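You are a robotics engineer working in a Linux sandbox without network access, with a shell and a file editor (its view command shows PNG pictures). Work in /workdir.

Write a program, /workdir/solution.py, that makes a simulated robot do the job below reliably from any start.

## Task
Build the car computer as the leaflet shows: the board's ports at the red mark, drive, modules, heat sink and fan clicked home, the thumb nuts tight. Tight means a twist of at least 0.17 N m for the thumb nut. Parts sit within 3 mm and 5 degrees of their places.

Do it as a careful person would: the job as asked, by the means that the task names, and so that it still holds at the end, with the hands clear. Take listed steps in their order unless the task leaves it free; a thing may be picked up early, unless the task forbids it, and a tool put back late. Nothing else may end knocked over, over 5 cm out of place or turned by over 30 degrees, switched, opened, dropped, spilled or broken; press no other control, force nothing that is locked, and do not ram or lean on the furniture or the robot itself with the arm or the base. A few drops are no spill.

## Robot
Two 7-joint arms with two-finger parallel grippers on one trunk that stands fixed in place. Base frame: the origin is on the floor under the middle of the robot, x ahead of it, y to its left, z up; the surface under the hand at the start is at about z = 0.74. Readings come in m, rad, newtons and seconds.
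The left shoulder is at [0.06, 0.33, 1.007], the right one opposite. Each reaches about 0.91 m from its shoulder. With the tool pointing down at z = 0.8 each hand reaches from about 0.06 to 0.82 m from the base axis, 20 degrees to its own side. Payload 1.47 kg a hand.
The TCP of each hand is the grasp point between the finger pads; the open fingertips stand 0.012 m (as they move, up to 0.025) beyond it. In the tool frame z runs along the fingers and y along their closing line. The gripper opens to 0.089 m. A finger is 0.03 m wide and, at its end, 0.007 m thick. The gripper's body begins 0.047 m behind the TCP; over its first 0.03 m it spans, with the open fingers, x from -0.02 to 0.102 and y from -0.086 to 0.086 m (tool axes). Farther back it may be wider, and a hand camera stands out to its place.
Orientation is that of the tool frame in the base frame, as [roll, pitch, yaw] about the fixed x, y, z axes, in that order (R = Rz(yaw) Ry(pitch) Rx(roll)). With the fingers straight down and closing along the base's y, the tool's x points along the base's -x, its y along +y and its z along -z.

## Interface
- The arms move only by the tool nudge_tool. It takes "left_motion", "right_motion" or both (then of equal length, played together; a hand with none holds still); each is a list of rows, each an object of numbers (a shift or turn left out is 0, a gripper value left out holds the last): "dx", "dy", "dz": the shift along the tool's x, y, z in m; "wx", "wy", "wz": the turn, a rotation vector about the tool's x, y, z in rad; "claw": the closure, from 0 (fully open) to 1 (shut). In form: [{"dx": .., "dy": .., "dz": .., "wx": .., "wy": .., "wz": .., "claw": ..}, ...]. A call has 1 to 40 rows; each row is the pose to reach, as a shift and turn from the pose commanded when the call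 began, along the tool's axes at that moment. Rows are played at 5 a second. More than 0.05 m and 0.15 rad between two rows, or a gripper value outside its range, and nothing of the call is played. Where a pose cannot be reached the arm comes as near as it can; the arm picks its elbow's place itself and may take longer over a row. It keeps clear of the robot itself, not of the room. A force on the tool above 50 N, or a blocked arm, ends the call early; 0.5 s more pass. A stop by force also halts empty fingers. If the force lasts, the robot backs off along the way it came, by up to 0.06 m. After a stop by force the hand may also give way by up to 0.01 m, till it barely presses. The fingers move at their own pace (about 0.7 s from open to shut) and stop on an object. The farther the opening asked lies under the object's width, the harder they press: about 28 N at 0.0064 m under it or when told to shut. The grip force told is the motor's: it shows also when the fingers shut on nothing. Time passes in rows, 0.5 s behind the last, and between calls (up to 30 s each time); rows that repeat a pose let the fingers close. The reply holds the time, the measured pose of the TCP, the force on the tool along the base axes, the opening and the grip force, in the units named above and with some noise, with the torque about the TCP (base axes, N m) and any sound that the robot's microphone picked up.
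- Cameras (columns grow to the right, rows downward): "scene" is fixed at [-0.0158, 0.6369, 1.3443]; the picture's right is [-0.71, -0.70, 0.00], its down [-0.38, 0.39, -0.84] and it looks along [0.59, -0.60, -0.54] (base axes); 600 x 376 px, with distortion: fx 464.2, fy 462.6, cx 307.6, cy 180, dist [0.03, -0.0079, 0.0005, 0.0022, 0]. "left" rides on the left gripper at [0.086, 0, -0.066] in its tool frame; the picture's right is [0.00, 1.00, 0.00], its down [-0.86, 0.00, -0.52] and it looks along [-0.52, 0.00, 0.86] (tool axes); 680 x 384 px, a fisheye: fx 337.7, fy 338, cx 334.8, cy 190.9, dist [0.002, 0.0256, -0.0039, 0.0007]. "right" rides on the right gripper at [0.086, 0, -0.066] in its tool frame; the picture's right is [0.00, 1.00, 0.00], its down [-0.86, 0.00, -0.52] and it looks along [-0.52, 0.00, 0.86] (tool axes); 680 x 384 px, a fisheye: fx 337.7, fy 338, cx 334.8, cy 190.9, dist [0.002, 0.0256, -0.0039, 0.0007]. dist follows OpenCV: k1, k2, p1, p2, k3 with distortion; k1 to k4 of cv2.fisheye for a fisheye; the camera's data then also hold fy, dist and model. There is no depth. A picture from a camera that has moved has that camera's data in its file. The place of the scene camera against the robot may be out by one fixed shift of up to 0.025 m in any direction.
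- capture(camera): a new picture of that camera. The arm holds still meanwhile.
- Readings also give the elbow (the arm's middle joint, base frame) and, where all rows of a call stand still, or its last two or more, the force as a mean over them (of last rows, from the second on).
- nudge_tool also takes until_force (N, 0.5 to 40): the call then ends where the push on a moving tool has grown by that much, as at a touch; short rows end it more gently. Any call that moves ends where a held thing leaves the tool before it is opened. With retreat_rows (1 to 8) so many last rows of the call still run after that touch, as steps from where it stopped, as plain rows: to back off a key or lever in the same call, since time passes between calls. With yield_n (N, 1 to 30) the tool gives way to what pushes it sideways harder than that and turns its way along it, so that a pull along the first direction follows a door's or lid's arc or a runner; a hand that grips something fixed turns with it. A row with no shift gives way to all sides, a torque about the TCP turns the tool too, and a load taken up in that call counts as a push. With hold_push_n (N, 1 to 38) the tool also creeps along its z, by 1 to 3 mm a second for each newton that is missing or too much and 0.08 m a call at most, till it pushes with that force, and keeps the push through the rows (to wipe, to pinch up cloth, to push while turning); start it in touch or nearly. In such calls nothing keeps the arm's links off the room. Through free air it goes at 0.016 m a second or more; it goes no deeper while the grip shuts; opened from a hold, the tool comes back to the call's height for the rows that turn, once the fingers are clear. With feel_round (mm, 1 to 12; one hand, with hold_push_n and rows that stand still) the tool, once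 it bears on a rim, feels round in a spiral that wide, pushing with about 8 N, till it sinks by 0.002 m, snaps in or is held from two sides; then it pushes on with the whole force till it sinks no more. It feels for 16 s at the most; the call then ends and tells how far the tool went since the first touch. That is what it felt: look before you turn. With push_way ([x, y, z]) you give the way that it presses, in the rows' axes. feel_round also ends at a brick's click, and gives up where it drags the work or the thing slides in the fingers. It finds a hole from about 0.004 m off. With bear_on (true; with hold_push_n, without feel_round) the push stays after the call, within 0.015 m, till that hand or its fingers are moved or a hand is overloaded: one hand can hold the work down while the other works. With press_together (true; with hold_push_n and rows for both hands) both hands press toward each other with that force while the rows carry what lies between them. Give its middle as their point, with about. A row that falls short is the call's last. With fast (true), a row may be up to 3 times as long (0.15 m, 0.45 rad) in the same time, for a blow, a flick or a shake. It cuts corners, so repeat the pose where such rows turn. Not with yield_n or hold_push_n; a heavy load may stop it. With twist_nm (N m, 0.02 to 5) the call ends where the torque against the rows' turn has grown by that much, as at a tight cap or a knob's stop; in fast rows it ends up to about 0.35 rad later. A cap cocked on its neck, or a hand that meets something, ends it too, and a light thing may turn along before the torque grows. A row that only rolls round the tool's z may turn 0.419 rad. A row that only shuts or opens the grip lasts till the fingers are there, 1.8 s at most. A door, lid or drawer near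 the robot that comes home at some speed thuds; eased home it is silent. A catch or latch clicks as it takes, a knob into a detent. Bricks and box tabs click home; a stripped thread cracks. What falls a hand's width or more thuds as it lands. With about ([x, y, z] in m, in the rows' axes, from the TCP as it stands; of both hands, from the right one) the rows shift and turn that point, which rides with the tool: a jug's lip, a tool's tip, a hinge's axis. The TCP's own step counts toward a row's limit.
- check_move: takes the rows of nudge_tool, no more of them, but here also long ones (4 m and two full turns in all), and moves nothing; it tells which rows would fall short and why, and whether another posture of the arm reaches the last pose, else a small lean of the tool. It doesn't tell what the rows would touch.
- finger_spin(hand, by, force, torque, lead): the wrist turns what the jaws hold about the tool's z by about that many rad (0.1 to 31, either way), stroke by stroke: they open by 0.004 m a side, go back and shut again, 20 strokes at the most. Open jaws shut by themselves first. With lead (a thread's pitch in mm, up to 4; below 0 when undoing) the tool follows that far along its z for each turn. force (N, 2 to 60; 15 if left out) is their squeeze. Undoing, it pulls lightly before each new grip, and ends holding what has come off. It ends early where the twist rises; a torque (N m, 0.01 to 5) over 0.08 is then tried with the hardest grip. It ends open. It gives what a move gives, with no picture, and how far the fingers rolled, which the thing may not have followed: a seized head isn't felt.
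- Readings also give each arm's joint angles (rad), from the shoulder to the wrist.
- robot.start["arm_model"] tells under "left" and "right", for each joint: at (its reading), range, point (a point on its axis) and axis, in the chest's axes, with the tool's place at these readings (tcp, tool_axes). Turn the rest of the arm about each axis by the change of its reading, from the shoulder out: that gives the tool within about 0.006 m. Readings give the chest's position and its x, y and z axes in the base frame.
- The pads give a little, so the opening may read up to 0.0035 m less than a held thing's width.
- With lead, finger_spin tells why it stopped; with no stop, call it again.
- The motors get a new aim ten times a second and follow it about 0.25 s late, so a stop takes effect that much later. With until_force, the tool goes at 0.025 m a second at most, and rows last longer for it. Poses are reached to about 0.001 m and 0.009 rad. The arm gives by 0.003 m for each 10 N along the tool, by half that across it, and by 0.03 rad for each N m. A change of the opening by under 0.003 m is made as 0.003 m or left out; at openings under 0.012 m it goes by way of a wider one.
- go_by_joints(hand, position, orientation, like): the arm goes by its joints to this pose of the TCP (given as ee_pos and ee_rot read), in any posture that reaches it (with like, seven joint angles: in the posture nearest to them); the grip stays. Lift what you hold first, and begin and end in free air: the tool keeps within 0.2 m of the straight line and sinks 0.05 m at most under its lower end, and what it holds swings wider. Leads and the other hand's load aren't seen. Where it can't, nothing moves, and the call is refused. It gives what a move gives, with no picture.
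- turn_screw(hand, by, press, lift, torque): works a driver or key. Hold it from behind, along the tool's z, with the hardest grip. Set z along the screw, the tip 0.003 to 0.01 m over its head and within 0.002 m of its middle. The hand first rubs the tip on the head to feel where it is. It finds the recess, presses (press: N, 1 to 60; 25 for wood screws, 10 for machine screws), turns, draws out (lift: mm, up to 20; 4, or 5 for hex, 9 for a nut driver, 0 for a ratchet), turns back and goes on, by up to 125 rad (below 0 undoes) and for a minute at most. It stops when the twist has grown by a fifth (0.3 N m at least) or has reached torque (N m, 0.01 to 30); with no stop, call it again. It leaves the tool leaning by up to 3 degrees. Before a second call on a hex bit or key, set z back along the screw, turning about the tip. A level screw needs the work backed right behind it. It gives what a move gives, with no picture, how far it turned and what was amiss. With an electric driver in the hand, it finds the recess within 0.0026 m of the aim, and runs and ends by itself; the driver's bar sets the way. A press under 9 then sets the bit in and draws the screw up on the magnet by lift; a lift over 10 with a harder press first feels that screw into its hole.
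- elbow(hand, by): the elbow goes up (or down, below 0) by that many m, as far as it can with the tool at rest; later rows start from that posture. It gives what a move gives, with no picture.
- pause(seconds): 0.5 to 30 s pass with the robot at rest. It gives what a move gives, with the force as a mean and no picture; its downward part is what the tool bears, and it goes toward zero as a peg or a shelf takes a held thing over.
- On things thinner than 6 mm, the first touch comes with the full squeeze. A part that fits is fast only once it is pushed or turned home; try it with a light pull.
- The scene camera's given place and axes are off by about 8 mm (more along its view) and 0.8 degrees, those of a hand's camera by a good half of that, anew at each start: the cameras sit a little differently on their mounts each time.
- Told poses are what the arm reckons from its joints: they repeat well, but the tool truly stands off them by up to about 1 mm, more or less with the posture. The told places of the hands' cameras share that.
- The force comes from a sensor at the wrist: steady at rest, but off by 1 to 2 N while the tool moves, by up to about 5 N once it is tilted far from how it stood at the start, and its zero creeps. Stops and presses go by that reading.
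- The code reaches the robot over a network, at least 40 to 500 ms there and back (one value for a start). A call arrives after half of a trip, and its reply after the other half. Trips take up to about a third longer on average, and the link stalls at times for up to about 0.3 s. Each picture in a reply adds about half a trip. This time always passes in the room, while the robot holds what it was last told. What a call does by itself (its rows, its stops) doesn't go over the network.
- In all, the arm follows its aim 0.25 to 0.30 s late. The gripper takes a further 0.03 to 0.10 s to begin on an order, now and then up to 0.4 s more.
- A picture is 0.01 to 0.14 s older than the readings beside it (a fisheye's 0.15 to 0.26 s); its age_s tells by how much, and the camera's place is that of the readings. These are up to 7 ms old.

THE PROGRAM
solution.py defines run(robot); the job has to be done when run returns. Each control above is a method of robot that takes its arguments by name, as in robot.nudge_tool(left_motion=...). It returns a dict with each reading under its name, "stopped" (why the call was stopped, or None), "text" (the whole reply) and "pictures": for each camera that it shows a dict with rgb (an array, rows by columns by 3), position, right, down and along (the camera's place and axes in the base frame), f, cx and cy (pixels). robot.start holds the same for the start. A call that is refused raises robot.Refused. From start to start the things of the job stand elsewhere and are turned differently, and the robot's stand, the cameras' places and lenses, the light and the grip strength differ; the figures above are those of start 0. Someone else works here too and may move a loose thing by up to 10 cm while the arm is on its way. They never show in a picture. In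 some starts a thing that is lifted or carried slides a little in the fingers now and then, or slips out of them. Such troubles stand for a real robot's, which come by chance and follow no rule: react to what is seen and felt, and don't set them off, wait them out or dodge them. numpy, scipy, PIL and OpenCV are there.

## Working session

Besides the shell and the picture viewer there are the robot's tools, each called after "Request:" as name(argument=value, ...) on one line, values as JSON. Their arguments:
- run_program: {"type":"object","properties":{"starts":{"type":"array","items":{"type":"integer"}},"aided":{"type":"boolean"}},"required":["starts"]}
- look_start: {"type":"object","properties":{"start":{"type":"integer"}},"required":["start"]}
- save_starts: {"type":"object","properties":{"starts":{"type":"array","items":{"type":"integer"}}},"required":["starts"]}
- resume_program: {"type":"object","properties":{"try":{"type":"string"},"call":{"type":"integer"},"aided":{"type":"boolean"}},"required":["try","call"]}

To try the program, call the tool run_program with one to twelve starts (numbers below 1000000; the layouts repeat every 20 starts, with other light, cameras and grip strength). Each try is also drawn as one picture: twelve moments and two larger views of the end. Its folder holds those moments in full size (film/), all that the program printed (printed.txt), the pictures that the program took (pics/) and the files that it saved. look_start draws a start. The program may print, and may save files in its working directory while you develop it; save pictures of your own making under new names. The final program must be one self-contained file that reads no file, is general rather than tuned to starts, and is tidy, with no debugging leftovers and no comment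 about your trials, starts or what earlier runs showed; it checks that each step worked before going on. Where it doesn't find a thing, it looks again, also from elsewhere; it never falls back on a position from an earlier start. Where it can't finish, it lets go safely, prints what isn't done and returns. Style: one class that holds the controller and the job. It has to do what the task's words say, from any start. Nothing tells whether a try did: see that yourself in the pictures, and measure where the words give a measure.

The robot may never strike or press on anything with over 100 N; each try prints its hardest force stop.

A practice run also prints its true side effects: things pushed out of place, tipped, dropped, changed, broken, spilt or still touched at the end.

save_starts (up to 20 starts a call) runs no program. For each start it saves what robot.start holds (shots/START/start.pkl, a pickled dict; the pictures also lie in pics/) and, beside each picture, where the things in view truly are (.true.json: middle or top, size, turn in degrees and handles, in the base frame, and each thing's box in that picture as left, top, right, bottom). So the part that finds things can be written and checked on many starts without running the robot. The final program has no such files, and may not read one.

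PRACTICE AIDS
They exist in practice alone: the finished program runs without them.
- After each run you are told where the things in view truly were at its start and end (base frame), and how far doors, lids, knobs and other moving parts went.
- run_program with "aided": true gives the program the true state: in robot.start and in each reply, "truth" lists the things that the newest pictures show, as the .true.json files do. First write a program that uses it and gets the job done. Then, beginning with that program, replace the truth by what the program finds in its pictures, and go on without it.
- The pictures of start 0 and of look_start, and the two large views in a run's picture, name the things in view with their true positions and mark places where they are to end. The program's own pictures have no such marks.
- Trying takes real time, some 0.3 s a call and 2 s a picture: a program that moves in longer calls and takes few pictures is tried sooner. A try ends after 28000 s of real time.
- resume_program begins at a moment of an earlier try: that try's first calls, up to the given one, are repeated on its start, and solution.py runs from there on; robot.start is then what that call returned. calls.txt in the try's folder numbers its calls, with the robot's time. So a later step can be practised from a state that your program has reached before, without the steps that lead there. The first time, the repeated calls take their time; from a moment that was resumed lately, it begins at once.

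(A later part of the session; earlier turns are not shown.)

```bash
cd /workdir; wc -l src/*.py; ls runs | tail -30
```

```text
  210 src/a_head.py
  118 src/b_shapes.py
   35 src/c2_hand.py
   40 src/c_parts.py
  124 src/d_sight.py
  109 src/e2_grips.py
  294 src/e_find.py
  199 src/f1_move.py
  195 src/f2_see.py
  107 src/f3_plan.py
  290 src/f4_job.py
    4 src/g_run.py
 1725 total
014_start55
014_start56
014_start59
016_start45
017_start53
018_start53
019_start60
019_start62
019_start64
019_start65
019_start68
019_start69
019_start71
019_start72
019_start73
019_start75
019_start77
019_start78
023_start81
023_start83
023_start84
023_start86
023_start88
023_start90
023_start93
023_start94
023_start95
023_start96
023_start97
023_start99
```

```bash
cd /workdir; cat src/f2_see.py
```

```text
    # ------------------------------------------------------------ looking

    def shoot(self, hand):
        self.play(hand, [{}])
        picture = self.robot.capture(camera=hand)["pictures"][hand]
        return make_view(picture, self.tool(hand), self.eyes[hand], self.opening(hand))

    def look(self, hand, point, distance, yaw, lean):
        """Aim the hand's camera at a point, as nearly as asked as the arm and the room allow, and take a picture."""
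        arm, obstacles = self.arms[hand], self.obstacles()
        for farther, more_yaw, more_lean in itertools.product(
                (0, 0.04, 0.1, 0.2), (0, 0.4, -0.4, 0.9, -0.9, np.pi), (0, 0.25, -0.25, 0.5, -0.5)):
            turn = fingers_down(yaw + more_yaw, lean + more_lean)
            tool = shift(*(point - carry(turn @ MOUNT, [0, 0, distance + farther]))) @ turn
            postures = (posture(arm, step) for step in (tool, raised(arm, tool, HEIGHTS[0])))
            if all(joints is not None and self.is_clear(hand, joints, 0.02, obstacles) for joints in postures):
                self.travel(hand, tool)
                return self.shoot(hand)
        raise RuntimeError("the camera can't be brought to a place")

    def nearer_hand(self, point):
        return self.held("left") and "right" or self.held("right") and "left" or HANDS[int(point[1] < 0)]

    def survey(self, hand, point, distance=0.33):
        """Three wide pictures of the table around a point; from time to time the fingers hide other spots."""
        if not self.held(hand) and self.opening(hand) < 0.08:
            self.jaws(hand, FULL_OPENING)
        yaws = np.array([4.7, 3.0, 0.9]) + next(self.variety)
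        views = [self.look(hand, point, distance, self.arms[hand].side * yaw, -0.25) for yaw in yaws]
        for view in views:
            learn_wood(view)
        return views

    def region(self, middle, reach, height=0.0):
        """Two corners of the part of the table around a point."""
        low = np.maximum(middle[:2] - reach, self.room.at[:2, 3])
        return np.array([[*low, TABLE], [*(middle[:2] + reach), TABLE + height]])

    def chassis_places(self, views, reach):
        """Likely poses of the chassis near its last one, by its own colours and by those of the board on it."""
        places = []
        for thing in [self.chassis] + [thing for thing in self.mounted() if thing.kind == "board"]:
            probe = probes(thing.kind, KEY_COLOUR[thing.kind])
            maps = [colour_maps(view, probe.colours, []) for view in views]
            region = self.region(self.middle_of(self.chassis), reach) + (self.place_of(thing)[2, 3] - TABLE) * UP
            places += [on_table(place) for place in propose(probe, views, maps, region)]
        return places

    def calibrate(self, hand, views):
        """Fit the mount of the hand's camera on the chassis, which the given views show; tell where the hand sees it."""
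        for least in (0.75, 0.7, 0.6, 0.5):
            self.chassis.at = (self.chassis_places(views, 0.3) + [self.chassis.at])[0]
            views = [self.look(hand, self.middle_of(self.chassis), 0.2, self.arms[hand].side * yaw, lean)
                     for yaw, lean in ((0.5, 0.2), (1.8, -0.1), (3.3, -0.25), (4.7, 0.15))]
            for view in views:
                learn_wood(view)
            for place in self.chassis_places(views, 0.1)[:4]:
                self.eyes[hand].mount = MOUNT
                result = fit(self.chassis.shape, place, views, [0.01, 0.01, 0.01, 0.002, 0.002, 0.05],
                             (20, 14, 10, 6, 4, 3, 2, 2), calibrate=True)
                if result.match > least:
                    return result.pose, views
            self.eyes[hand].mount = MOUNT
            views = self.survey(hand, self.middle_of(self.chassis))
        raise RuntimeError("the chassis is not to be seen")

    def get_to_know(self):
        """Calibrate both cameras, and find the chassis, the mats, the leaflet, the table's corner and the parts."""
        self.things, self.mats = [self.room, self.chassis], []
        views = [self.shoot(hand) for hand in HANDS]
        for view in views:
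            learn_wood(view)
        # The right hand or its elbow may start close to the wall, and come away from it before going anywhere else.
        self.park("left")
        self.move("right", shift(y=max(PARKING["right"][1, 3] + 0.02 - self.tool("right")[1, 3], 0)) @ self.tool("right"))
        self.travel("right", pose(self.tool("right")[:3, 3], PARKING["right"][:3, :3]))
        close, wide, known = [], {}, None
        for hand in HANDS[::-1]:
            seen, views = self.calibrate(hand, views)
            if known is None or np.linalg.norm((known - seen)[:2, 3]) > 0.008:
                known = on_table(seen)
            self.offsets[hand] += (known - seen)[:3, 3]
            for view in views:
                view.tool = shift(*(known - seen)[:3, 3]) @ view.tool
            self.chassis.at = known
            beside = known[:3, 3] + [0, 0.26 * self.arms[hand].side, 0]
            close, wide[hand], kind = close + views, self.survey(hand, beside), hand + "_mat"
            place = find_patch(wide[hand], "brown", 2 * SHAPES[kind].half[:2], beside)
            self.mats.append(self.add(kind, fit_level(kind, place, wide[hand], [], (8, 6, 4, 3, 2, 2)).pose))
        middle, views = (self.mats[0].at + self.mats[1].at)[:3, 3] / 2, wide["left"] + wide["right"]
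        place = find_patch(close + views, "white", (0.03, 0.43), middle + [0.18, 0, 0]) @ shift(-0.019)
        self.add("leaflet", fit_level("leaflet", place @ spin(y=-LEAFLET_SLOPE), views, [], (14, 8, 6, 4, 3, 2, 2)).pose)
        self.room.at = shift(*find_corner(views, middle), TABLE)
        self.find_missing([(wide[hand], self.region(mat.at[:3, 3], 0.26, 0.017)) for hand, mat in zip(HANDS[::-1], self.mats)])
        self.find_missing([(close + views, self.region(middle, 0.25, 0.017))])

    def is_possible(self, kind, place):
        """Whether a loose part can be in this pose: not in the table or in another thing, and within reach."""
        shape = SHAPES[kind]
        middle = carry(place, shape.middle)
        # A part that is high over the table may have one of the chassis' posts through its middle.
        taken = self.obstacles(self.room, *self.mats, self.chassis if middle[2] > TABLE + 0.035 else None)
        return (lowest(shape, place) > TABLE - 0.005 and self.best_reach(middle)[0] > -0.08
                and distance_from(taken, middle[None]) > min(0.003, shape.half.min() / 3))

    def find_missing(self, areas, known=None, on_top=False):
        """Look for the parts whose places are not known, in areas given by their views and their regions.

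        It takes less to be believed for a part that is found where it was known to be.
        """
        ground = [(mat.shape, mat.at) for mat in self.mats]
        for kind, (count, least) in STOCK.items():
            hints = [known.at] if known and known.kind == kind else []
            likely = [self.mats[-1].at @ holder for holder in HOLDERS.get(kind, [])] + self.aims.get(kind, []) * on_top
            for _ in range(min(count, 2)):
                if self.count(kind) == count:
                    break
                others = self.obstacles(self.room, *self.mats)
                results = [result for views, region in areas
                           for result in detect(kind, views, region, others, ground, hints + likely, on_top)]
                for result in sorted(results, key=lambda result: -result.score):
                    again = hints and np.linalg.norm(carry(result.pose, known.shape.middle) - self.middle_of(known)) < 0.006
                    enough = 0.8 * least if again and result.match > 0.45 else min(least + 0.12 * on_top, 0.55)
                    if result.score > enough and self.count(kind) < count and self.is_possible(kind, result.pose):
                        self.add(kind, result.pose)

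    def take_stock(self, views, middle, reach, known=None):
        """Measure the loose parts around a point anew, forget those that are gone, and look for the missing ones."""
        for thing in self.loose():
            if np.linalg.norm(self.middle_of(thing) - middle) < reach:
                result = measure(thing.kind, thing.at, views, self.obstacles(thing, self.room))
                if result.match > 0.45:
                    thing.at = result.pose
                elif result.match < 0.25 and result.count > 30:
                    self.things.remove(thing)
        self.find_missing([(views, self.region(middle, reach, 0.017))], known)
        self.find_missing([(views, self.region(middle, reach, 0.09))], known, on_top=True)

    def look_round(self, point, distance=0.33):
        """Bring what is known of the chassis and of the parts around a point up to date."""
        point = np.r_[point[:2], TABLE]
        views = self.survey(self.nearer_hand(point), point, distance)
        if np.linalg.norm(self.middle_of(self.chassis) - point) < 0.2:
            results = []
            for place in [self.chassis.at] + self.chassis_places(views, 0.13):
                blockers = [(thing.shape, place @ invert(self.chassis.at) @ self.place_of(thing))
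                            for thing in self.mounted() if thing.kind != "cover"]
                results.append(fit_level("chassis", place, views, blockers, (12, 8, 6, 4, 3, 2, 2)))
            self.chassis.at = max(results, key=lambda result: result.match).pose
        self.take_stock(views, point, distance * 2 / 3)

    def inspect(self, thing):
        """Look closely at a loose part across two opposite corners; give the part that is there and the pictures."""
        middle = self.middle_of(thing)
        hand = self.nearer_hand(middle)
        aside = bearing(self.arms[hand], middle) + np.pi / 2
        diagonal = aside + (heading(thing.at) - aside) % (np.pi / 2) - np.pi / 4
        self.jaws(hand, FULL_OPENING)
        views = [self.look(hand, middle, 0.15 + thing.shape.radius, yaw, 0.1) for yaw in (diagonal, diagonal + np.pi)]
        self.things.remove(thing)
        self.take_stock(views, middle, 0.1, thing)
        found = min(self.loose([thing.kind]), key=lambda other: np.linalg.norm(self.middle_of(other) - middle), default=None)
        if found is None or np.linalg.norm(self.middle_of(found) - middle) > 0.03:
            raise RuntimeError(f"the {thing.kind} is not where it was")
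        if found.kind == "sink":
            found.at = fins_along_y(found.at, views)
        if found.kind == "memory" and tilt(found.at) > 0.5:
            found.at = contacts_down(found.at, views)
        return found, views

    def measure_load(self, view, load):
        """Measure how a part sits in the fingers; since it was taken it can only have slid down between the pads."""
        place, blockers, across = view.tool @ load.grip.at, self.obstacles(self.room), load.grip.at[1, :3] ** 2
        firm = np.r_[0.0003 - 0.0001 * across, 0.004 + 0.006 * across]
        loose = firm + np.r_[0.004 * place[2, :3] ** 2, 0.1 * across * (load.shape.radius > 0.06)]
        results = [fit(load.shape, place, [view], firm, (3, 2, 2), blockers)]
        results[0].match += 0.08
        # Seen edge-on, the memory's length can't be told from its height.
        for drop in (3, 7, 11) if load.kind != "memory" else ():
            results.append(fit(load.shape, shift(z=-drop * MM) @ place, [view], loose, (8, 5, 3, 2, 2), blockers))
        load.at = invert(view.tool) @ max(results, key=lambda result: result.match).pose

    def aim(self, hand, base):
        """Measure the part in the fingers and the thing that it goes onto, in the same picture."""
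        view, load = self.shoot(hand), self.held(hand)
        self.measure_load(view, load)
        blockers = [(thing.shape, self.place_of(thing)) for thing in self.things
                    if thing not in (base, self.room) and thing.kind != "cover"]
        before = self.place_of(base)
        result = fit(base.shape, before, [view], [0.002, 0.002, 0.0007, 0.002, 0.002, 0.02], (10, 6, 4, 3, 2, 2), blockers)
        if result.match < 0.3:
            raise RuntimeError(f"the {base.kind} is not where it was")
        root = base.holder or base
        root.at = result.pose @ invert(before) @ root.at
```

```bash
cd /workdir; cat src/f4_job.py
```

```text
    # ------------------------------------------------------------ handling

    def take(self, plan, views):
        """Close the fingers on a thing that the views show, after a last look from right over it."""
        hand, thing, grip = plan.hand, plan.thing, plan.grip
        self.tried.append(grip.start @ grip.hold)
        self.clicked = False
        self.travel(hand, shift(z=0.02) @ grip.start @ grip.hold @ shift(z=-HOVER))
        self.jaws(hand, plan.take.opening)
        self.approach(hand, grip.start @ grip.hold @ shift(z=-HOVER))
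        view, blockers, spread = self.shoot(hand), self.obstacles(thing, self.room), [0.001] * 3 + [0.01] * 3
        last = fit(thing.shape, grip.start, [view], spread, (4, 3, 2), blockers)
        if last.match < 0.35 and last.count > 15:
            raise RuntimeError(f"the {thing.kind} has been moved")
        place = fit(thing.shape, grip.start, views + [view], spread, (3, 2, 2), blockers).pose
        self.settle(hand, place @ grip.hold @ shift(z=-HOVER))
        self.approach(hand, place @ grip.hold)
        self.jaws(hand, 0)
        if abs(self.opening(hand) - grip.width + 0.0005) > min(0.003, grip.width / 2):
            self.jaws(hand, plan.take.opening)
            raise RuntimeError(f"the fingers have missed the {thing.kind}")
        # The pads bring the faces square to them and midway between them.
        at = invert(self.tool(hand)) @ place
        middle, across = carry(at, grip.middle), at[:3, :3] @ grip.hold[:3, 1]
        thing.at = shift(*middle * [1, 0, 1]) @ swing(across, np.array([0, 1.0, 0])) @ shift(*-middle) @ at
        thing.holder, thing.grip, grip.at = hand, grip, thing.at

    def pick_up(self, plan, views):
        self.take(plan, views)
        stopped = self.move(plan.hand, shift(z=0.03) @ self.tool(plan.hand), 0.01, until_force=15)
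        if stopped:
            raise RuntimeError(stopped)

    def let_go(self, hand, opening):
        """Open the fingers and draw them back."""
        thing = self.held(hand)
        self.put(thing, self.place_of(thing), None)
        self.jaws(hand, opening)
        self.move(hand, self.tool(hand) @ shift(z=-HOVER), 0.015)

    def put_down(self, hand, leave):
        """Stand the load on the table or a mat."""
        load = self.held(hand)
        self.travel(hand, shift(z=0.03) @ leave.place @ invert(load.at))
        self.measure_load(self.shoot(hand), load)
        if not self.move(hand, shift(z=0.005) @ leave.place @ invert(load.at), 0.005, until_force=6):
            self.touch_down(hand, 0.012)
        self.let_go(hand, leave.opening)
        load.at = leave.place

    def put_aside(self, hand):
        """Leave the load where it was taken, or else at a free place."""
        load = self.held(hand)
        leave = (self.stance(hand, load, load.grip, [load.grip.start])
                 or self.stance(hand, load, load.grip, self.free_places(load, np.eye(4), hand)))
        if not leave:
            raise RuntimeError(f"there is no room to put the {load.kind} down")
        self.put_down(hand, leave)

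    def slide(self, thing, goals):
        """Slide the chassis, held by itself or by its cover, to the first of the goals for that thing that a hand can reach."""
        plan = next(filter(None, (self.plan(thing, [goal], (0.05, 0.05)) for goal in goals)), None)
        if plan:
            way = (plan.leave.place - thing.at)[:3, 3] * [1, 1, 0]
            self.take(plan, [])
            try:
                self.move(plan.hand, shift(*way) @ self.tool(plan.hand), 0.005)
            finally:
                self.let_go(plan.hand, plan.leave.opening)
            self.drawn += way
        return plan

    def off_seat(self, thing, base, seat):
        """Where a part is, counted from its seat."""
        return (invert(self.place_of(base) @ seat) @ self.place_of(thing))[:3, 3]

    def feed(self, hand, base, seat, enough):
        """Lower the load onto its posts, circling where it catches, till it is low enough; tell how high it has stayed."""
        load, circles = self.held(hand), 0
        height = self.off_seat(load, base, seat)[2]
        while height > enough:
            self.touch_down(hand, height + 0.002)
            before, height = height, self.off_seat(load, base, seat)[2]
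            circles = 1 if height < before - 0.008 else circles + 1
            if height < enough or circles > 3:
                break
            self.push(hand, 2.5, 0.0007 * circles)
            height = self.off_seat(load, base, seat)[2]
        return height

    def press_home(self, hand, base, seat, feel):
        """Press the load till it clicks, after feeling for its seat if asked, and ease off; tell whether it has clicked."""
        load = self.held(hand)
        if not self.clicked:
            self.touch_down(hand, self.off_seat(load, base, seat)[2] + 0.004)
        if feel and not self.clicked:
            self.play(hand, [{}] * 3, hold_push_n=26, feel_round=2, push_way=(-UP @ self.tool(hand)[:3, :3]).tolist())
        if not self.clicked and np.hypot(*self.off_seat(load, base, seat)[:2]) < 0.003:
            self.push(hand, 30)
        self.push(hand, 1)
        return self.clicked

    def set_in(self, hand, base, seat, rim):
        """Bring the load over its seat and make it go in; where it won't, try a little to each side."""
        load, entered = self.held(hand), rim - min(0.006, rim / 6)

        def over(height):
            return self.place_of(base) @ seat @ shift(z=height) @ invert(load.at)

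        self.travel(hand, over(OVER_POSTS - (self.place_of(base) @ seat)[2, 3]))
        for attempt, aside in enumerate(np.array([(0, 0), (0, 0), (2, 0), (-2, 0), (0, 2), (0, -2)]) * MM):
            self.aim(hand, base)
            if not self.move(hand, over(rim + 0.006), 0.01, until_force=6):
                self.aim(hand, base)
                self.settle(hand, over(rim + 0.0025) @ shift(*aside))
            if self.off_seat(load, base, seat)[2] > rim + 0.02:
                raise RuntimeError(f"something is in the {load.kind}'s way")
            if load.kind in CLICKING and base not in self.mats:
                if self.press_home(hand, base, seat, attempt > 0 or load.kind in MODULES):
                    return
            elif self.feed(hand, base, seat, entered if load.kind == "nut" else 0.002) < entered:
                return
            rise = max(rim - self.off_seat(load, base, seat)[2], 0) + 0.008
            self.move(hand, shift(z=rise) @ self.tool(hand), 0.005, yield_n=2)
        self.put_aside(hand)
        raise RuntimeError(f"the {load.kind} does not go in")

    def tighten(self, hand):
        """Spin the nut down and leave it; tell whether it has become tight."""
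        nut = self.held(hand)
        self.push(hand, 3)
        self.put(nut, self.place_of(nut), None)
        spins = (self.call("finger_spin", hand=hand, by=31, lead=1.0, torque=NUT_TORQUE) for _ in range(4))
        stopped = next(filter(None, spins), "")
        self.move(hand, shift(z=HOVER) @ self.tool(hand), 0.015)
        return "torque" in stopped

    def is_down(self, hand, thing, base, seat):
        """Look whether a part that the hand has left on the posts has come down to its seat."""
        view, home = self.shoot(hand), self.place_of(base) @ seat
        blockers = [(other.shape, self.place_of(other)) for other in self.mounted() if other.kind != "cover"]
        heights = np.arange(0, max(self.off_seat(thing, base, seat)[2], 0) + 0.006, 0.004)
        result = max((fit(thing.shape, home @ shift(z=height), [view], [0.0005, 0.0005, 0.004, 0.02, 0.02, 0.02], (5, 3, 2, 2), blockers)
                      for height in heights), key=lambda result: result.match)
        if result.match < 0.35:
            raise RuntimeError(f"the {thing.kind} has not stayed on its post")
        thing.at = result.pose
        return self.off_seat(thing, base, seat)[2] < (0.006 if thing.kind == "spacer" else 0.0035)

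    # ------------------------------------------------------------ the job

    def candidates(self, kind):
        """The loose parts of a kind, those near the chassis first; the table is searched if none is known."""
        right, left, middle = (self.middle_of(thing) for thing in (*self.mats, self.chassis))
        likely = [right, middle, left] if kind in ("spacer", "cover", "nut") else [left, middle, right]
        for point in likely + [left + [0, 0.27, 0], right + [0.1, -0.1, 0], left + [0.15, 0.1, 0]]:
            if not self.loose([kind]):
                self.look_round(point, 0.26 if point is middle else 0.33)
        if not self.loose([kind]):
            raise RuntimeError(f"no {kind} is to be seen")
        return sorted(self.loose([kind]), key=lambda thing: np.linalg.norm((thing.at - self.chassis.at)[:2, 3]))

    def goals(self, kind, base, seat):
        return [goal for goal in alike(kind, self.place_of(base) @ seat) if tilt(goal) < 1]

    def fetch(self, kind, base, seat, failures):
        """Get a part into a hand that can set it in, after standing it up or handing it over if need be; give the plan."""
        slants = 0.5, 0.05 if kind == "nut" else 0.45
        for hand in filter(self.held, HANDS):
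            load = self.held(hand)
            ends = [goal for goal in self.goals(kind, base, seat) if slant(goal @ load.grip.hold) < slants[1]]
            leave = failures % 3 and self.stance(hand, load, load.grip, ends)
            if leave:
                return SimpleNamespace(hand=hand, thing=load, grip=load.grip, leave=leave)
            self.put_aside(hand)
        if self.slide(self.chassis, self.chassis_goals()):
            self.look_round(self.middle_of(self.chassis))
        things = self.candidates(kind)
        goals = self.goals(kind, base, seat)
        things = things[failures // 2 % len(things):] + things[:failures // 2 % len(things)]
        thing = next((thing for thing in things if len(things) == 1 or self.plan(thing, goals, slants)), things[0])
        for _ in range(4):
            thing, views = self.inspect(thing)
            plan = self.plan(thing, goals, slants)
            if plan:
                self.pick_up(plan, views)
                return plan
            relay = self.plan_relay(thing, self.best_reach(goals[0][:3, 3])[1])
            if not relay:
                break
            self.pick_up(relay, views)
            if kind == "memory" and tilt(relay.leave.place) < 0.1:
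                self.set_in(relay.hand, self.mats[-1], invert(self.mats[-1].at) @ relay.leave.place, 0.008)
                self.let_go(relay.hand, relay.leave.opening)
            else:
                self.put_down(relay.hand, relay.leave)
        raise RuntimeError(f"there is no way to bring the {kind} to its place")

    def mount(self, kind, base, seat, rim, failures):
        """Build a part in, unless it has fallen in with a click; one that hangs on its post is taken again and helped down."""
        self.aims = {kind: [self.place_of(base) @ seat @ shift(z=rim)]}
        for thing in self.loose([kind]) if self.clicked and kind in CLICKING else ():
            if np.linalg.norm(self.off_seat(thing, base, seat)) < 0.004:
                thing.holder, thing.at = base, seat
                return
        plan = self.fetch(kind, base, seat, failures)
        hand, thing, seat = plan.hand, plan.thing, invert(self.place_of(base)) @ plan.leave.place
        self.set_in(hand, base, seat, rim)
        for again in range(4):
            if again:
                plan.grip.start, plan.take = thing.at, plan.leave
                self.take(plan, [])
                self.feed(hand, base, seat, 0.002)
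            if kind == "nut":
                home = self.tighten(hand) & self.is_down(hand, thing, base, seat)
            else:
                self.let_go(hand, plan.leave.opening)
                if kind in CLICKING and not self.clicked:
                    raise RuntimeError(f"the {kind} has come loose again")
                home = kind in CLICKING or self.is_down(hand, thing, base, seat)
            if home:
                thing.holder, thing.at = base, seat
                return
        raise RuntimeError(f"the {kind} does not go home")

    def put_back(self):
        """Slide the finished computer back to where its chassis stood."""
        if np.linalg.norm(self.drawn) > 0.02:
            cover = next(thing for thing in self.things if thing.kind == "cover")
            seat = cover.at
            self.put(cover, self.place_of(cover), None)
            try:
                if not self.slide(cover, [shift(*-part * self.drawn) @ cover.at for part in (1, 0.8, 0.6)]):
                    raise RuntimeError("there is no way to slide the chassis back")
            finally:
                self.chassis.at = on_table(cover.at @ invert(seat))
                cover.holder, cover.at = self.chassis, seat

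    def recover(self):
        """Get the hands up after a step has failed, and see how things lie there now."""
        busy = [(hand, self.tool(hand)[:3, 3]) for hand in HANDS if not self.is_parked(hand)]
        for hand, _ in busy:
            load = self.held(hand)
            if load and self.opening(hand) < load.grip.width / 2:
                self.things.remove(load)
            up = raised(self.arms[hand], self.tool(hand), TABLE + 0.16)
            if self.move(hand, up, 0.015, until_force=15):
                self.move(hand, up, 0.015, until_force=15)
            if slant(up) > 0.5:
                self.move(hand, pose(up[:3, 3] + 0.04 * UP, (swing(up[:3, 2], -UP) @ up)[:3, :3]))
        for _, where in busy if len(self.mats) == 2 else ():
            self.look_round(where)

    def persist(self, action):
        """Try something till it works, a few times at the most; the action is told how often it has failed."""
        for failures in range(8):
            try:
                if failures:
                    self.recover()
                return action(failures)
            except RuntimeError as trouble:
                print("Trouble:", trouble)
        raise RuntimeError("a step keeps failing")

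    def stand_down(self, hand):
        """Empty a hand, if need be right where it is, and take it out of the way."""
        with contextlib.suppress(RuntimeError):
            if self.held(hand):
                self.put_aside(hand)
        with contextlib.suppress(RuntimeError):
            if self.held(hand):
                self.touch_down(hand, self.tool(hand)[2, 3] - TABLE)
                self.let_go(hand, self.opening(hand) + 0.008)
        with contextlib.suppress(RuntimeError):
            self.park(hand)

    def build(self):
        left = [step[0] for step in STEPS] + ["putting the chassis back"]
        try:
            self.persist(lambda _: self.get_to_know())
            for kind, onto, seat, rim in STEPS:
                base = next(thing for thing in self.things if thing.kind == onto)
                self.persist(functools.partial(self.mount, kind, base, shift(*np.array(seat) * MM), rim * MM))
                left.pop(0)
            self.persist(lambda _: self.put_back())
            print("The computer is built.")
        except RuntimeError as trouble:
            print(f"Giving up, as {trouble}. Not done:", ", ".join(left))
        for hand in sorted(HANDS, key=self.is_parked):
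            self.stand_down(hand)
```

```bash
cd /workdir; cat src/f1_move.py src/f3_plan.py
```

```text
# ---------------------------------------------------------------- the robot and its job

ROW_KEYS = ("dx", "dy", "dz", "wx", "wy", "wz")
PARKING = dict(left=shift(0.30, 0.47, 1.03) @ fingers_down(1.6), right=shift(0.30, -0.33, 1.03) @ fingers_down(-1.6))
HOVER = 0.045
OVER_POSTS = TABLE + 0.1
HEIGHTS = TABLE + np.array([0.13, 0.16, 0.20, 0.25, 0.32])
STEEP = (1.05, 1.25)
# How much wider than a thing the jaws open and how far they keep from others, from roomy to tight.
ROOM = ((0.014, 0.005), (0.008, 0.0025), (0.005, 0.001))
# How many there are of each part, and the score at which the pictures are taken to show one.
STOCK = dict(board=(1, 0.4), drive=(1, 0.45), fan=(1, 0.45), sink=(1, 0.42), cover=(1, 0.35), spacer=(4, 0.5),
             nut=(4, 0.42), memory=(1, 0.3), power=(1, 0.3))
# Where on their mat the modules' holders are.
HOLDERS = dict(memory=[shift(0.075, -0.075, 0.008) @ spin(z=np.pi / 2)], power=[shift(-0.002, -0.08, 0.008) @ spin(z=np.pi / 2)])
# The leaflet's steps: the part, what it goes onto, its seat on that, and how far over the seat it begins to enter.
STEPS = ([("drive", "chassis", (0, 0, 9.5), 6.2), ("board", "chassis", (0, 0, 29), 58.5),
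          ("power", "board", (-5, -44, 2), 6.8), ("memory", "board", (36, 0, 2), 6.8),
          ("sink", "board", (-18, 3, 4), 2.7), ("fan", "board", (-18, 3, 19), 3)]
         + [("spacer", "chassis", (x, y, 31), 56.7) for x, y in POSTS] + [("cover", "chassis", (0, 0, 73), 14.7)]
         + [("nut", "chassis", (x, y, 77), 10.7) for x, y in POSTS])
CLICKING = ("drive", "power", "memory", "sink", "fan")
NUT_TORQUE = 0.22


class Builder:
    """Drives the two arms, keeps track of where everything is, and builds the computer.

    A step that fails raises RuntimeError; the part is then looked for again and the step is repeated.
    """

    def __init__(self, robot):
        self.robot, self.state, self.clicked = robot, robot.start, False
        chest = np.array(robot.start["chest position"])
        self.arms = {hand: make_arm(robot.start["arm_model"][hand], chest) for hand in HANDS}
        self.eyes = {hand: SimpleNamespace(mount=MOUNT, wood=[]) for hand in HANDS}
        self.offsets = {hand: np.zeros(3) for hand in HANDS}
        self.things, self.mats, self.tried, self.aims, self.drawn = [], [], [], {}, np.zeros(3)
        self.variety = itertools.cycle((0, 0, 0.7, -0.5, 0.35))
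        self.room = self.add("room", shift(0.2, -0.5, TABLE))
        self.chassis = self.add("chassis", shift(0.55, 0, TABLE))

    # ------------------------------------------------------------ where things are

    def add(self, kind, place):
        """Note a thing. Its holder is None, a hand or the thing that it is built onto; at is its pose on that."""
        thing = SimpleNamespace(identity=object(), kind=kind, shape=SHAPES[kind], holder=None, at=place)
        self.things.append(thing)
        return thing

    def place_of(self, thing):
        if thing is None:
            return np.eye(4)
        return self.tool(thing) if thing in HANDS else self.place_of(thing.holder) @ thing.at

    def middle_of(self, thing):
        return carry(self.place_of(thing), thing.shape.middle)

    def put(self, thing, place, holder):
        thing.holder, thing.at = holder, invert(self.place_of(holder)) @ place

    def obstacles(self, *apart):
        return [(thing.shape, self.place_of(thing)) for thing in self.things
                if thing.holder not in HANDS and thing not in apart]

    def held(self, hand):
        return next((thing for thing in self.things if thing.holder == hand), None)

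    def loose(self, kinds=STOCK):
        return [thing for thing in self.things if thing.kind in kinds and thing.holder is None]

    def count(self, kind):
        return sum(thing.kind == kind for thing in self.things)

    def mounted(self):
        return [thing for thing in self.things if thing.holder not in (None, *HANDS)]

    # ------------------------------------------------------------ moving

    def call(self, control, **arguments):
        """Use one of the robot's controls, and tell why it stopped, if it did."""
        try:
            self.state = getattr(self.robot, control)(**arguments)
        except self.robot.Refused as refusal:
            raise RuntimeError(f"{control} was refused: {refusal}") from refusal
        heard = self.state["text"].partition("heard:")[2].partition("\n")[0]
        if "snap" in heard or "pop" in heard:
            self.clicked = heard.rfind("snap") > heard.rfind("pop")
        return self.state["stopped"]

    def tool(self, hand):
        turn = Rotation.from_euler("xyz", self.state[hand + "_ee_rot"]).as_matrix()
        return pose(self.state[hand + "_ee_pos"] + self.offsets[hand], turn)

    def joints(self, hand):
        return np.array(self.state[hand + "_joint angles"])

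    def opening(self, hand):
        return self.state[hand + "_gripper_width"]

    def play(self, hand, rows, **options):
        stopped = self.call("nudge_tool", **{hand + "_motion": rows}, **options)
        load = self.held(hand)
        if load and self.opening(hand) < load.grip.width / 2:
            raise RuntimeError(f"the {load.kind} has slipped out of the fingers")
        return stopped

    def move(self, hand, goal, step=0.03, **options):
        """Move along a straight line, in rows of about that length."""
        way = twist(invert(self.tool(hand)) @ goal)
        count = int(np.clip(np.ceil(max(np.linalg.norm(way[:3]) / step, np.linalg.norm(way[3:]) / 0.12)), 1, 40))
        rows = [dict(zip(ROW_KEYS, (way * (k + 1) / count).tolist())) for k in range(count)]
        return self.play(hand, rows, **options)

    def approach(self, hand, goal):
        """Move close to things, and stop at a touch."""
        if self.move(hand, goal, 0.01, until_force=6) and np.linalg.norm((goal - self.tool(hand))[:3, 3]) > 0.003:
            raise RuntimeError("the hand has met something on its way")

    def settle(self, hand, goal):
        """Correct the pose a few times, since the joints move in small steps."""
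        for _ in range(5):
            miss = np.abs(twist(invert(self.tool(hand)) @ goal))
            there = miss[:2].max() < 0.0003 and miss[2] < 0.0008 and miss[3:].max() < 0.004
            if there or self.move(hand, goal, until_force=6):
                break

    def touch_down(self, hand, depth):
        """Go down gently till the load bears, by that depth at the most."""
        self.move(hand, shift(z=-depth) @ self.tool(hand), 0.003, until_force=3.5, yield_n=2)

    def push(self, hand, force, radius=0.0):
        """Push down with a force, giving way to the sides, either on the spot or while going round a circle."""
        axes = self.tool(hand)[:3, :3]
        angles = np.linspace(0, 2 * np.pi, 8 + int(radius / 0.00014))
        circle = np.c_[np.cos(angles), np.sin(angles), 0 * angles] * radius @ axes
        rows = [dict(zip(ROW_KEYS, point.tolist())) for point in circle] + [{}]
        self.play(hand, rows, hold_push_n=force, yield_n=4 if radius else 1, push_way=(-UP @ axes).tolist())

    def jaws(self, hand, opening):
        self.play(hand, [dict(claw=float(np.clip(1 - opening / FULL_OPENING, 0, 1)))])

    def is_clear(self, hand, joints, margin, obstacles):
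        """Whether gripper, load and arm keep their distance in this posture."""
        arm, load = self.arms[hand], self.held(hand)
        wall = min(self.room.at[1, 3] + 0.012, rightmost(arm, self.joints(hand)) - 0.004)
        tool = forward(arm, joints)[0]
        bodies = [(hull_shape(round(self.opening(hand), 3)), tool)] + ([(load.shape, tool @ load.at)] if load else [])
        return rightmost(arm, joints) > wall and gap(bodies, obstacles, margin) >= margin

    def rise(self, hand, height):
        if self.tool(hand)[2, 3] < height - 0.002:
            stopped = self.move(hand, raised(self.arms[hand], self.tool(hand), height))
            if stopped:
                raise RuntimeError(stopped)

    def route(self, hand, goal):
        """The lowest height at which the arm is free to cross over to a pose, with the pose and the posture there; or None."""
        arm, start, obstacles = self.arms[hand], self.tool(hand), self.obstacles()
        for height in HEIGHTS:
            over = raised(arm, goal, height)
            first = posture(arm, raised(arm, start, height)) if height > max(start[2, 3], HEIGHTS[0]) + 0.002 else self.joints(hand)
            last = posture(arm, over)
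            if first is not None and last is not None:
                count = 4 + int(np.abs(last - first) @ [30, 30, 20, 20, 10, 10, 4])
                if all(self.is_clear(hand, joints, 0.014, obstacles) for joints in np.linspace(first, last, count)):
                    return height, over, last
        return None

    def travel(self, hand, goal):
        """Go to a pose in free air: up, across by the joints, and down; if need be by way of the parking place."""
        if goal is not PARKING[hand]:
            self.park(HANDS[hand == "left"])
        self.rise(hand, HEIGHTS[0])
        route = self.route(hand, goal)
        if not route and goal is not PARKING[hand]:
            self.park(hand)
            route = self.route(hand, goal)
        if not route:
            raise RuntimeError("there is no free way for the arm")
        arm, (height, over, last) = self.arms[hand], route
        self.rise(hand, height)
        for joints in legs(arm, self.joints(hand), last):
            tool = over if np.allclose(joints, last) else forward(arm, joints)[0]
            stopped = self.call("go_by_joints", hand=hand, position=(tool[:3, 3] - self.offsets[hand]).tolist(),
                                orientation=Rotation.from_matrix(tool[:3, :3]).as_euler("xyz").tolist(), like=joints.tolist())
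            if stopped:
                raise RuntimeError(stopped)
        if over[2, 3] > goal[2, 3] + 0.002:
            self.approach(hand, goal)

    def is_parked(self, hand):
        return np.linalg.norm((self.tool(hand) - PARKING[hand])[:3, 3]) < 0.03

    def park(self, hand):
        if not self.is_parked(hand):
            self.travel(hand, PARKING[hand])

    # ------------------------------------------------------------ planning

    def stance(self, hand, thing, grip, places, bound=np.inf):
        """Of the places of a thing, the one where the hand can best take or leave it; None if none is under the bound."""
        arm, obstacles, best = self.arms[hand], self.obstacles(thing), None
        for cost, place in sorted(((strain(arm, place @ grip.hold), place) for place in places), key=lambda pair: pair[0]):
            tool = place @ grip.hold
            hover = tool @ shift(z=-HOVER)
            seated = place is not grip.start and tilt(place) < 0.1 and (place[2, 3] > TABLE + 0.009 or thing.kind == "memory")
            high = shift(z=OVER_POSTS - place[2, 3]) @ tool if seated else hover
            if cost >= bound:
                break
            if (min(spare_reach(arm, tool), spare_reach(arm, high)) < 0.003
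                    or np.linalg.norm((tool - PARKING[HANDS[hand == "left"]])[:2, 3]) < 0.21):
                continue
            way = [tool, tool @ shift(z=-HOVER / 2), hover, shift(z=0.025) @ hover, shift(z=0.05) @ hover]
            for tightness, (extra, margin) in enumerate(ROOM):
                opening, lift, least = min(grip.width + extra, FULL_OPENING), shift(z=margin), margin - 0.0003
                hulls = [(hull_shape(opening), lift @ step) for step in way]
                if (cost + tightness < bound and gap([(hull_shape(grip.width), lift @ tool)], obstacles, margin) > least
                        and gap(hulls, obstacles + [(thing.shape, place)], margin) > least):
                    postures = [posture(arm, step) for step in (tool, raised(arm, high, HEIGHTS[0]))]
                    if all(joints is not None and abs(joints[6]) < 2.75
                           and self.is_clear(hand, joints, 0.018, [(SHAPES["wall"], self.room.at)]) for joints in postures):
                        bound = cost + tightness
                        best = SimpleNamespace(cost=bound, place=place, opening=opening)
                    break
        return best

    def plan(self, thing, goals, slants, tight=False):
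        """The easiest way for one hand to take a thing and to leave it at one of the goals, or None."""
        options, best, bound = [], None, np.inf
        for grip in grips(thing.kind, thing.at, goals, slants, tight):
            tool = grip.start @ grip.hold
            # A grip that was tried before, with the thing lying there still, has not worked.
            grip.cost += np.sum(np.abs((np.reshape(self.tried, (-1, 4, 4)) - tool) * [1, 1, 1, 20]).max((1, 2)) < 0.12) ** 2
            options += [(grip.cost + strain(self.arms[hand], tool), hand, grip) for hand in HANDS]
        for least, hand, grip in sorted(options, key=lambda option: option[0]):
            take = least < bound and self.stance(hand, thing, grip, [grip.start], bound - grip.cost)
            leave = take and self.stance(hand, thing, grip, grip.ends, bound - grip.cost - take.cost)
            if leave:
                bound = grip.cost + take.cost + leave.cost
                best = SimpleNamespace(hand=hand, thing=thing, grip=grip, take=take, leave=leave, cost=bound)
        return best

    def plan_relay(self, thing, hand):
        """A way to stand a thing up where that hand can take it, or else to lay it down where it can be stood up."""
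        stages = [self.stands(thing, hand)]
        for rest in RESTS.get(thing.kind, []) if tilt(thing.at) > 0.5 else ():
            stages.append(self.beds(thing, rest, hand, sum(stages, [])))
        return next(filter(None, (self.plan(thing, goals, STEEP, tight) for tight in (False, True) for goals in stages)), None)

    def stands(self, thing, hand):
        """Poses in which a thing can stand upright; the memory can do so only in its holder."""
        if thing.kind == "memory":
            return alike("memory", self.mats[-1].at @ HOLDERS["memory"][0])
        return self.free_places(thing, np.eye(4), hand)

    def beds(self, thing, rest, hand, goals):
        """Poses in which a thing lies in the given way, and from which it can be brought to one of the goals."""
        lying, helpers = self.free_places(thing, rest, hand), (hand, HANDS[hand == "left"])
        ways = grips(thing.kind, lying[0], goals, STEEP) if lying else []
        for grip, helper in itertools.product(sorted(ways, key=lambda grip: grip.cost)[:24], helpers):
            if self.stance(helper, thing, grip, grip.ends, 6):
                starts = [place @ invert(lying[0]) @ grip.start for place in lying]
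                starts = [start for start in starts if self.stance(helper, thing, grip, [start], 6)]
                if starts:
                    return [start @ spin(z=yaw) for start in starts for yaw in (0, np.pi)]
        return []

    def free_places(self, thing, rest, hand):
        """Poses on the table or a mat, near a thing and well in a hand's reach, where it can rest in the given way."""
        obstacles, near, corner = self.obstacles(thing), self.middle_of(thing), self.room.at[:3, 3]
        room = make_shape(rod("black", 0, 0, np.hypot(*thing.shape.half[:2]) / MM + 12, 1, 45), spacing=6)
        foot = room.points[room.points[:, 2] < 1.5 * MM] - 2 * MM * UP
        spots = np.array(list(itertools.product(corner[0] + np.arange(0.05, 0.33, 0.025),
                                                self.chassis.at[1, 3] + np.arange(-0.35, 0.36, 0.025), (TABLE, TABLE + 0.008))))
        rest, found = shift(z=-lowest(thing.shape, rest)) @ rest, []
        for spot in spots[np.argsort(np.linalg.norm(spots - near, axis=1))]:
            if (len(found) < 8 and spare_reach(self.arms[hand], shift(*spot) @ fingers_down()) > 0.05
                    and np.linalg.norm(spot[:2] - PARKING[HANDS[hand == "left"]][:2, 3]) > 0.24
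                    and all(np.linalg.norm(spot - other) > 0.04 for other in found)
                    and distance_from(obstacles, foot + spot).max() < 0 and gap([(room, shift(*spot))], obstacles, MM) > 0):
                found.append(spot)
        return [shift(*spot) @ spin(z=yaw) @ rest for spot in found for yaw in np.arange(16) * np.pi / 8]

    def best_reach(self, point):
        """The spare reach over a point of the arm that has more of it, and that arm."""
        tool = shift(*point[:2], OVER_POSTS + 0.035) @ fingers_down()
        return max((spare_reach(self.arms[hand], tool), hand) for hand in HANDS)

    def chassis_goals(self):
        """Poses near the chassis' own in which the arms reach all over it, the best first; none if they do so now."""
        def spare(place):
            posts = carry(place, np.c_[POSTS, np.zeros(4)] * MM)
            middle = shift(*place[:2, 3], OVER_POSTS + 0.035) @ fingers_down()
            return min([self.best_reach(post)[0] for post in posts] + [spare_reach(self.arms["left"], middle) - 0.03])

        now, obstacles = self.chassis.at, self.obstacles(self.room, self.chassis, *self.mounted())
        if spare(now) > (0.003 if self.mounted() else 0.012):
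            return []
        ways = [np.array([x, y, 0]) for x in np.arange(0, -0.12, -0.01) for y in np.arange(-0.06, 0.061, 0.01)]
        ways.sort(key=lambda way: 0.25 * np.linalg.norm(way) - min(spare(shift(*way) @ now), 0.025))
        goals = (shift(*way) @ now for way in ways if spare(shift(*way) @ now) > spare(now) + 0.005
                 and gap([(self.chassis.shape, shift(*way * part) @ shift(z=-0.005) @ now) for part in (0.5, 1)], obstacles, 0.005) >= 0.005)
        return list(itertools.islice(goals, 6))
```

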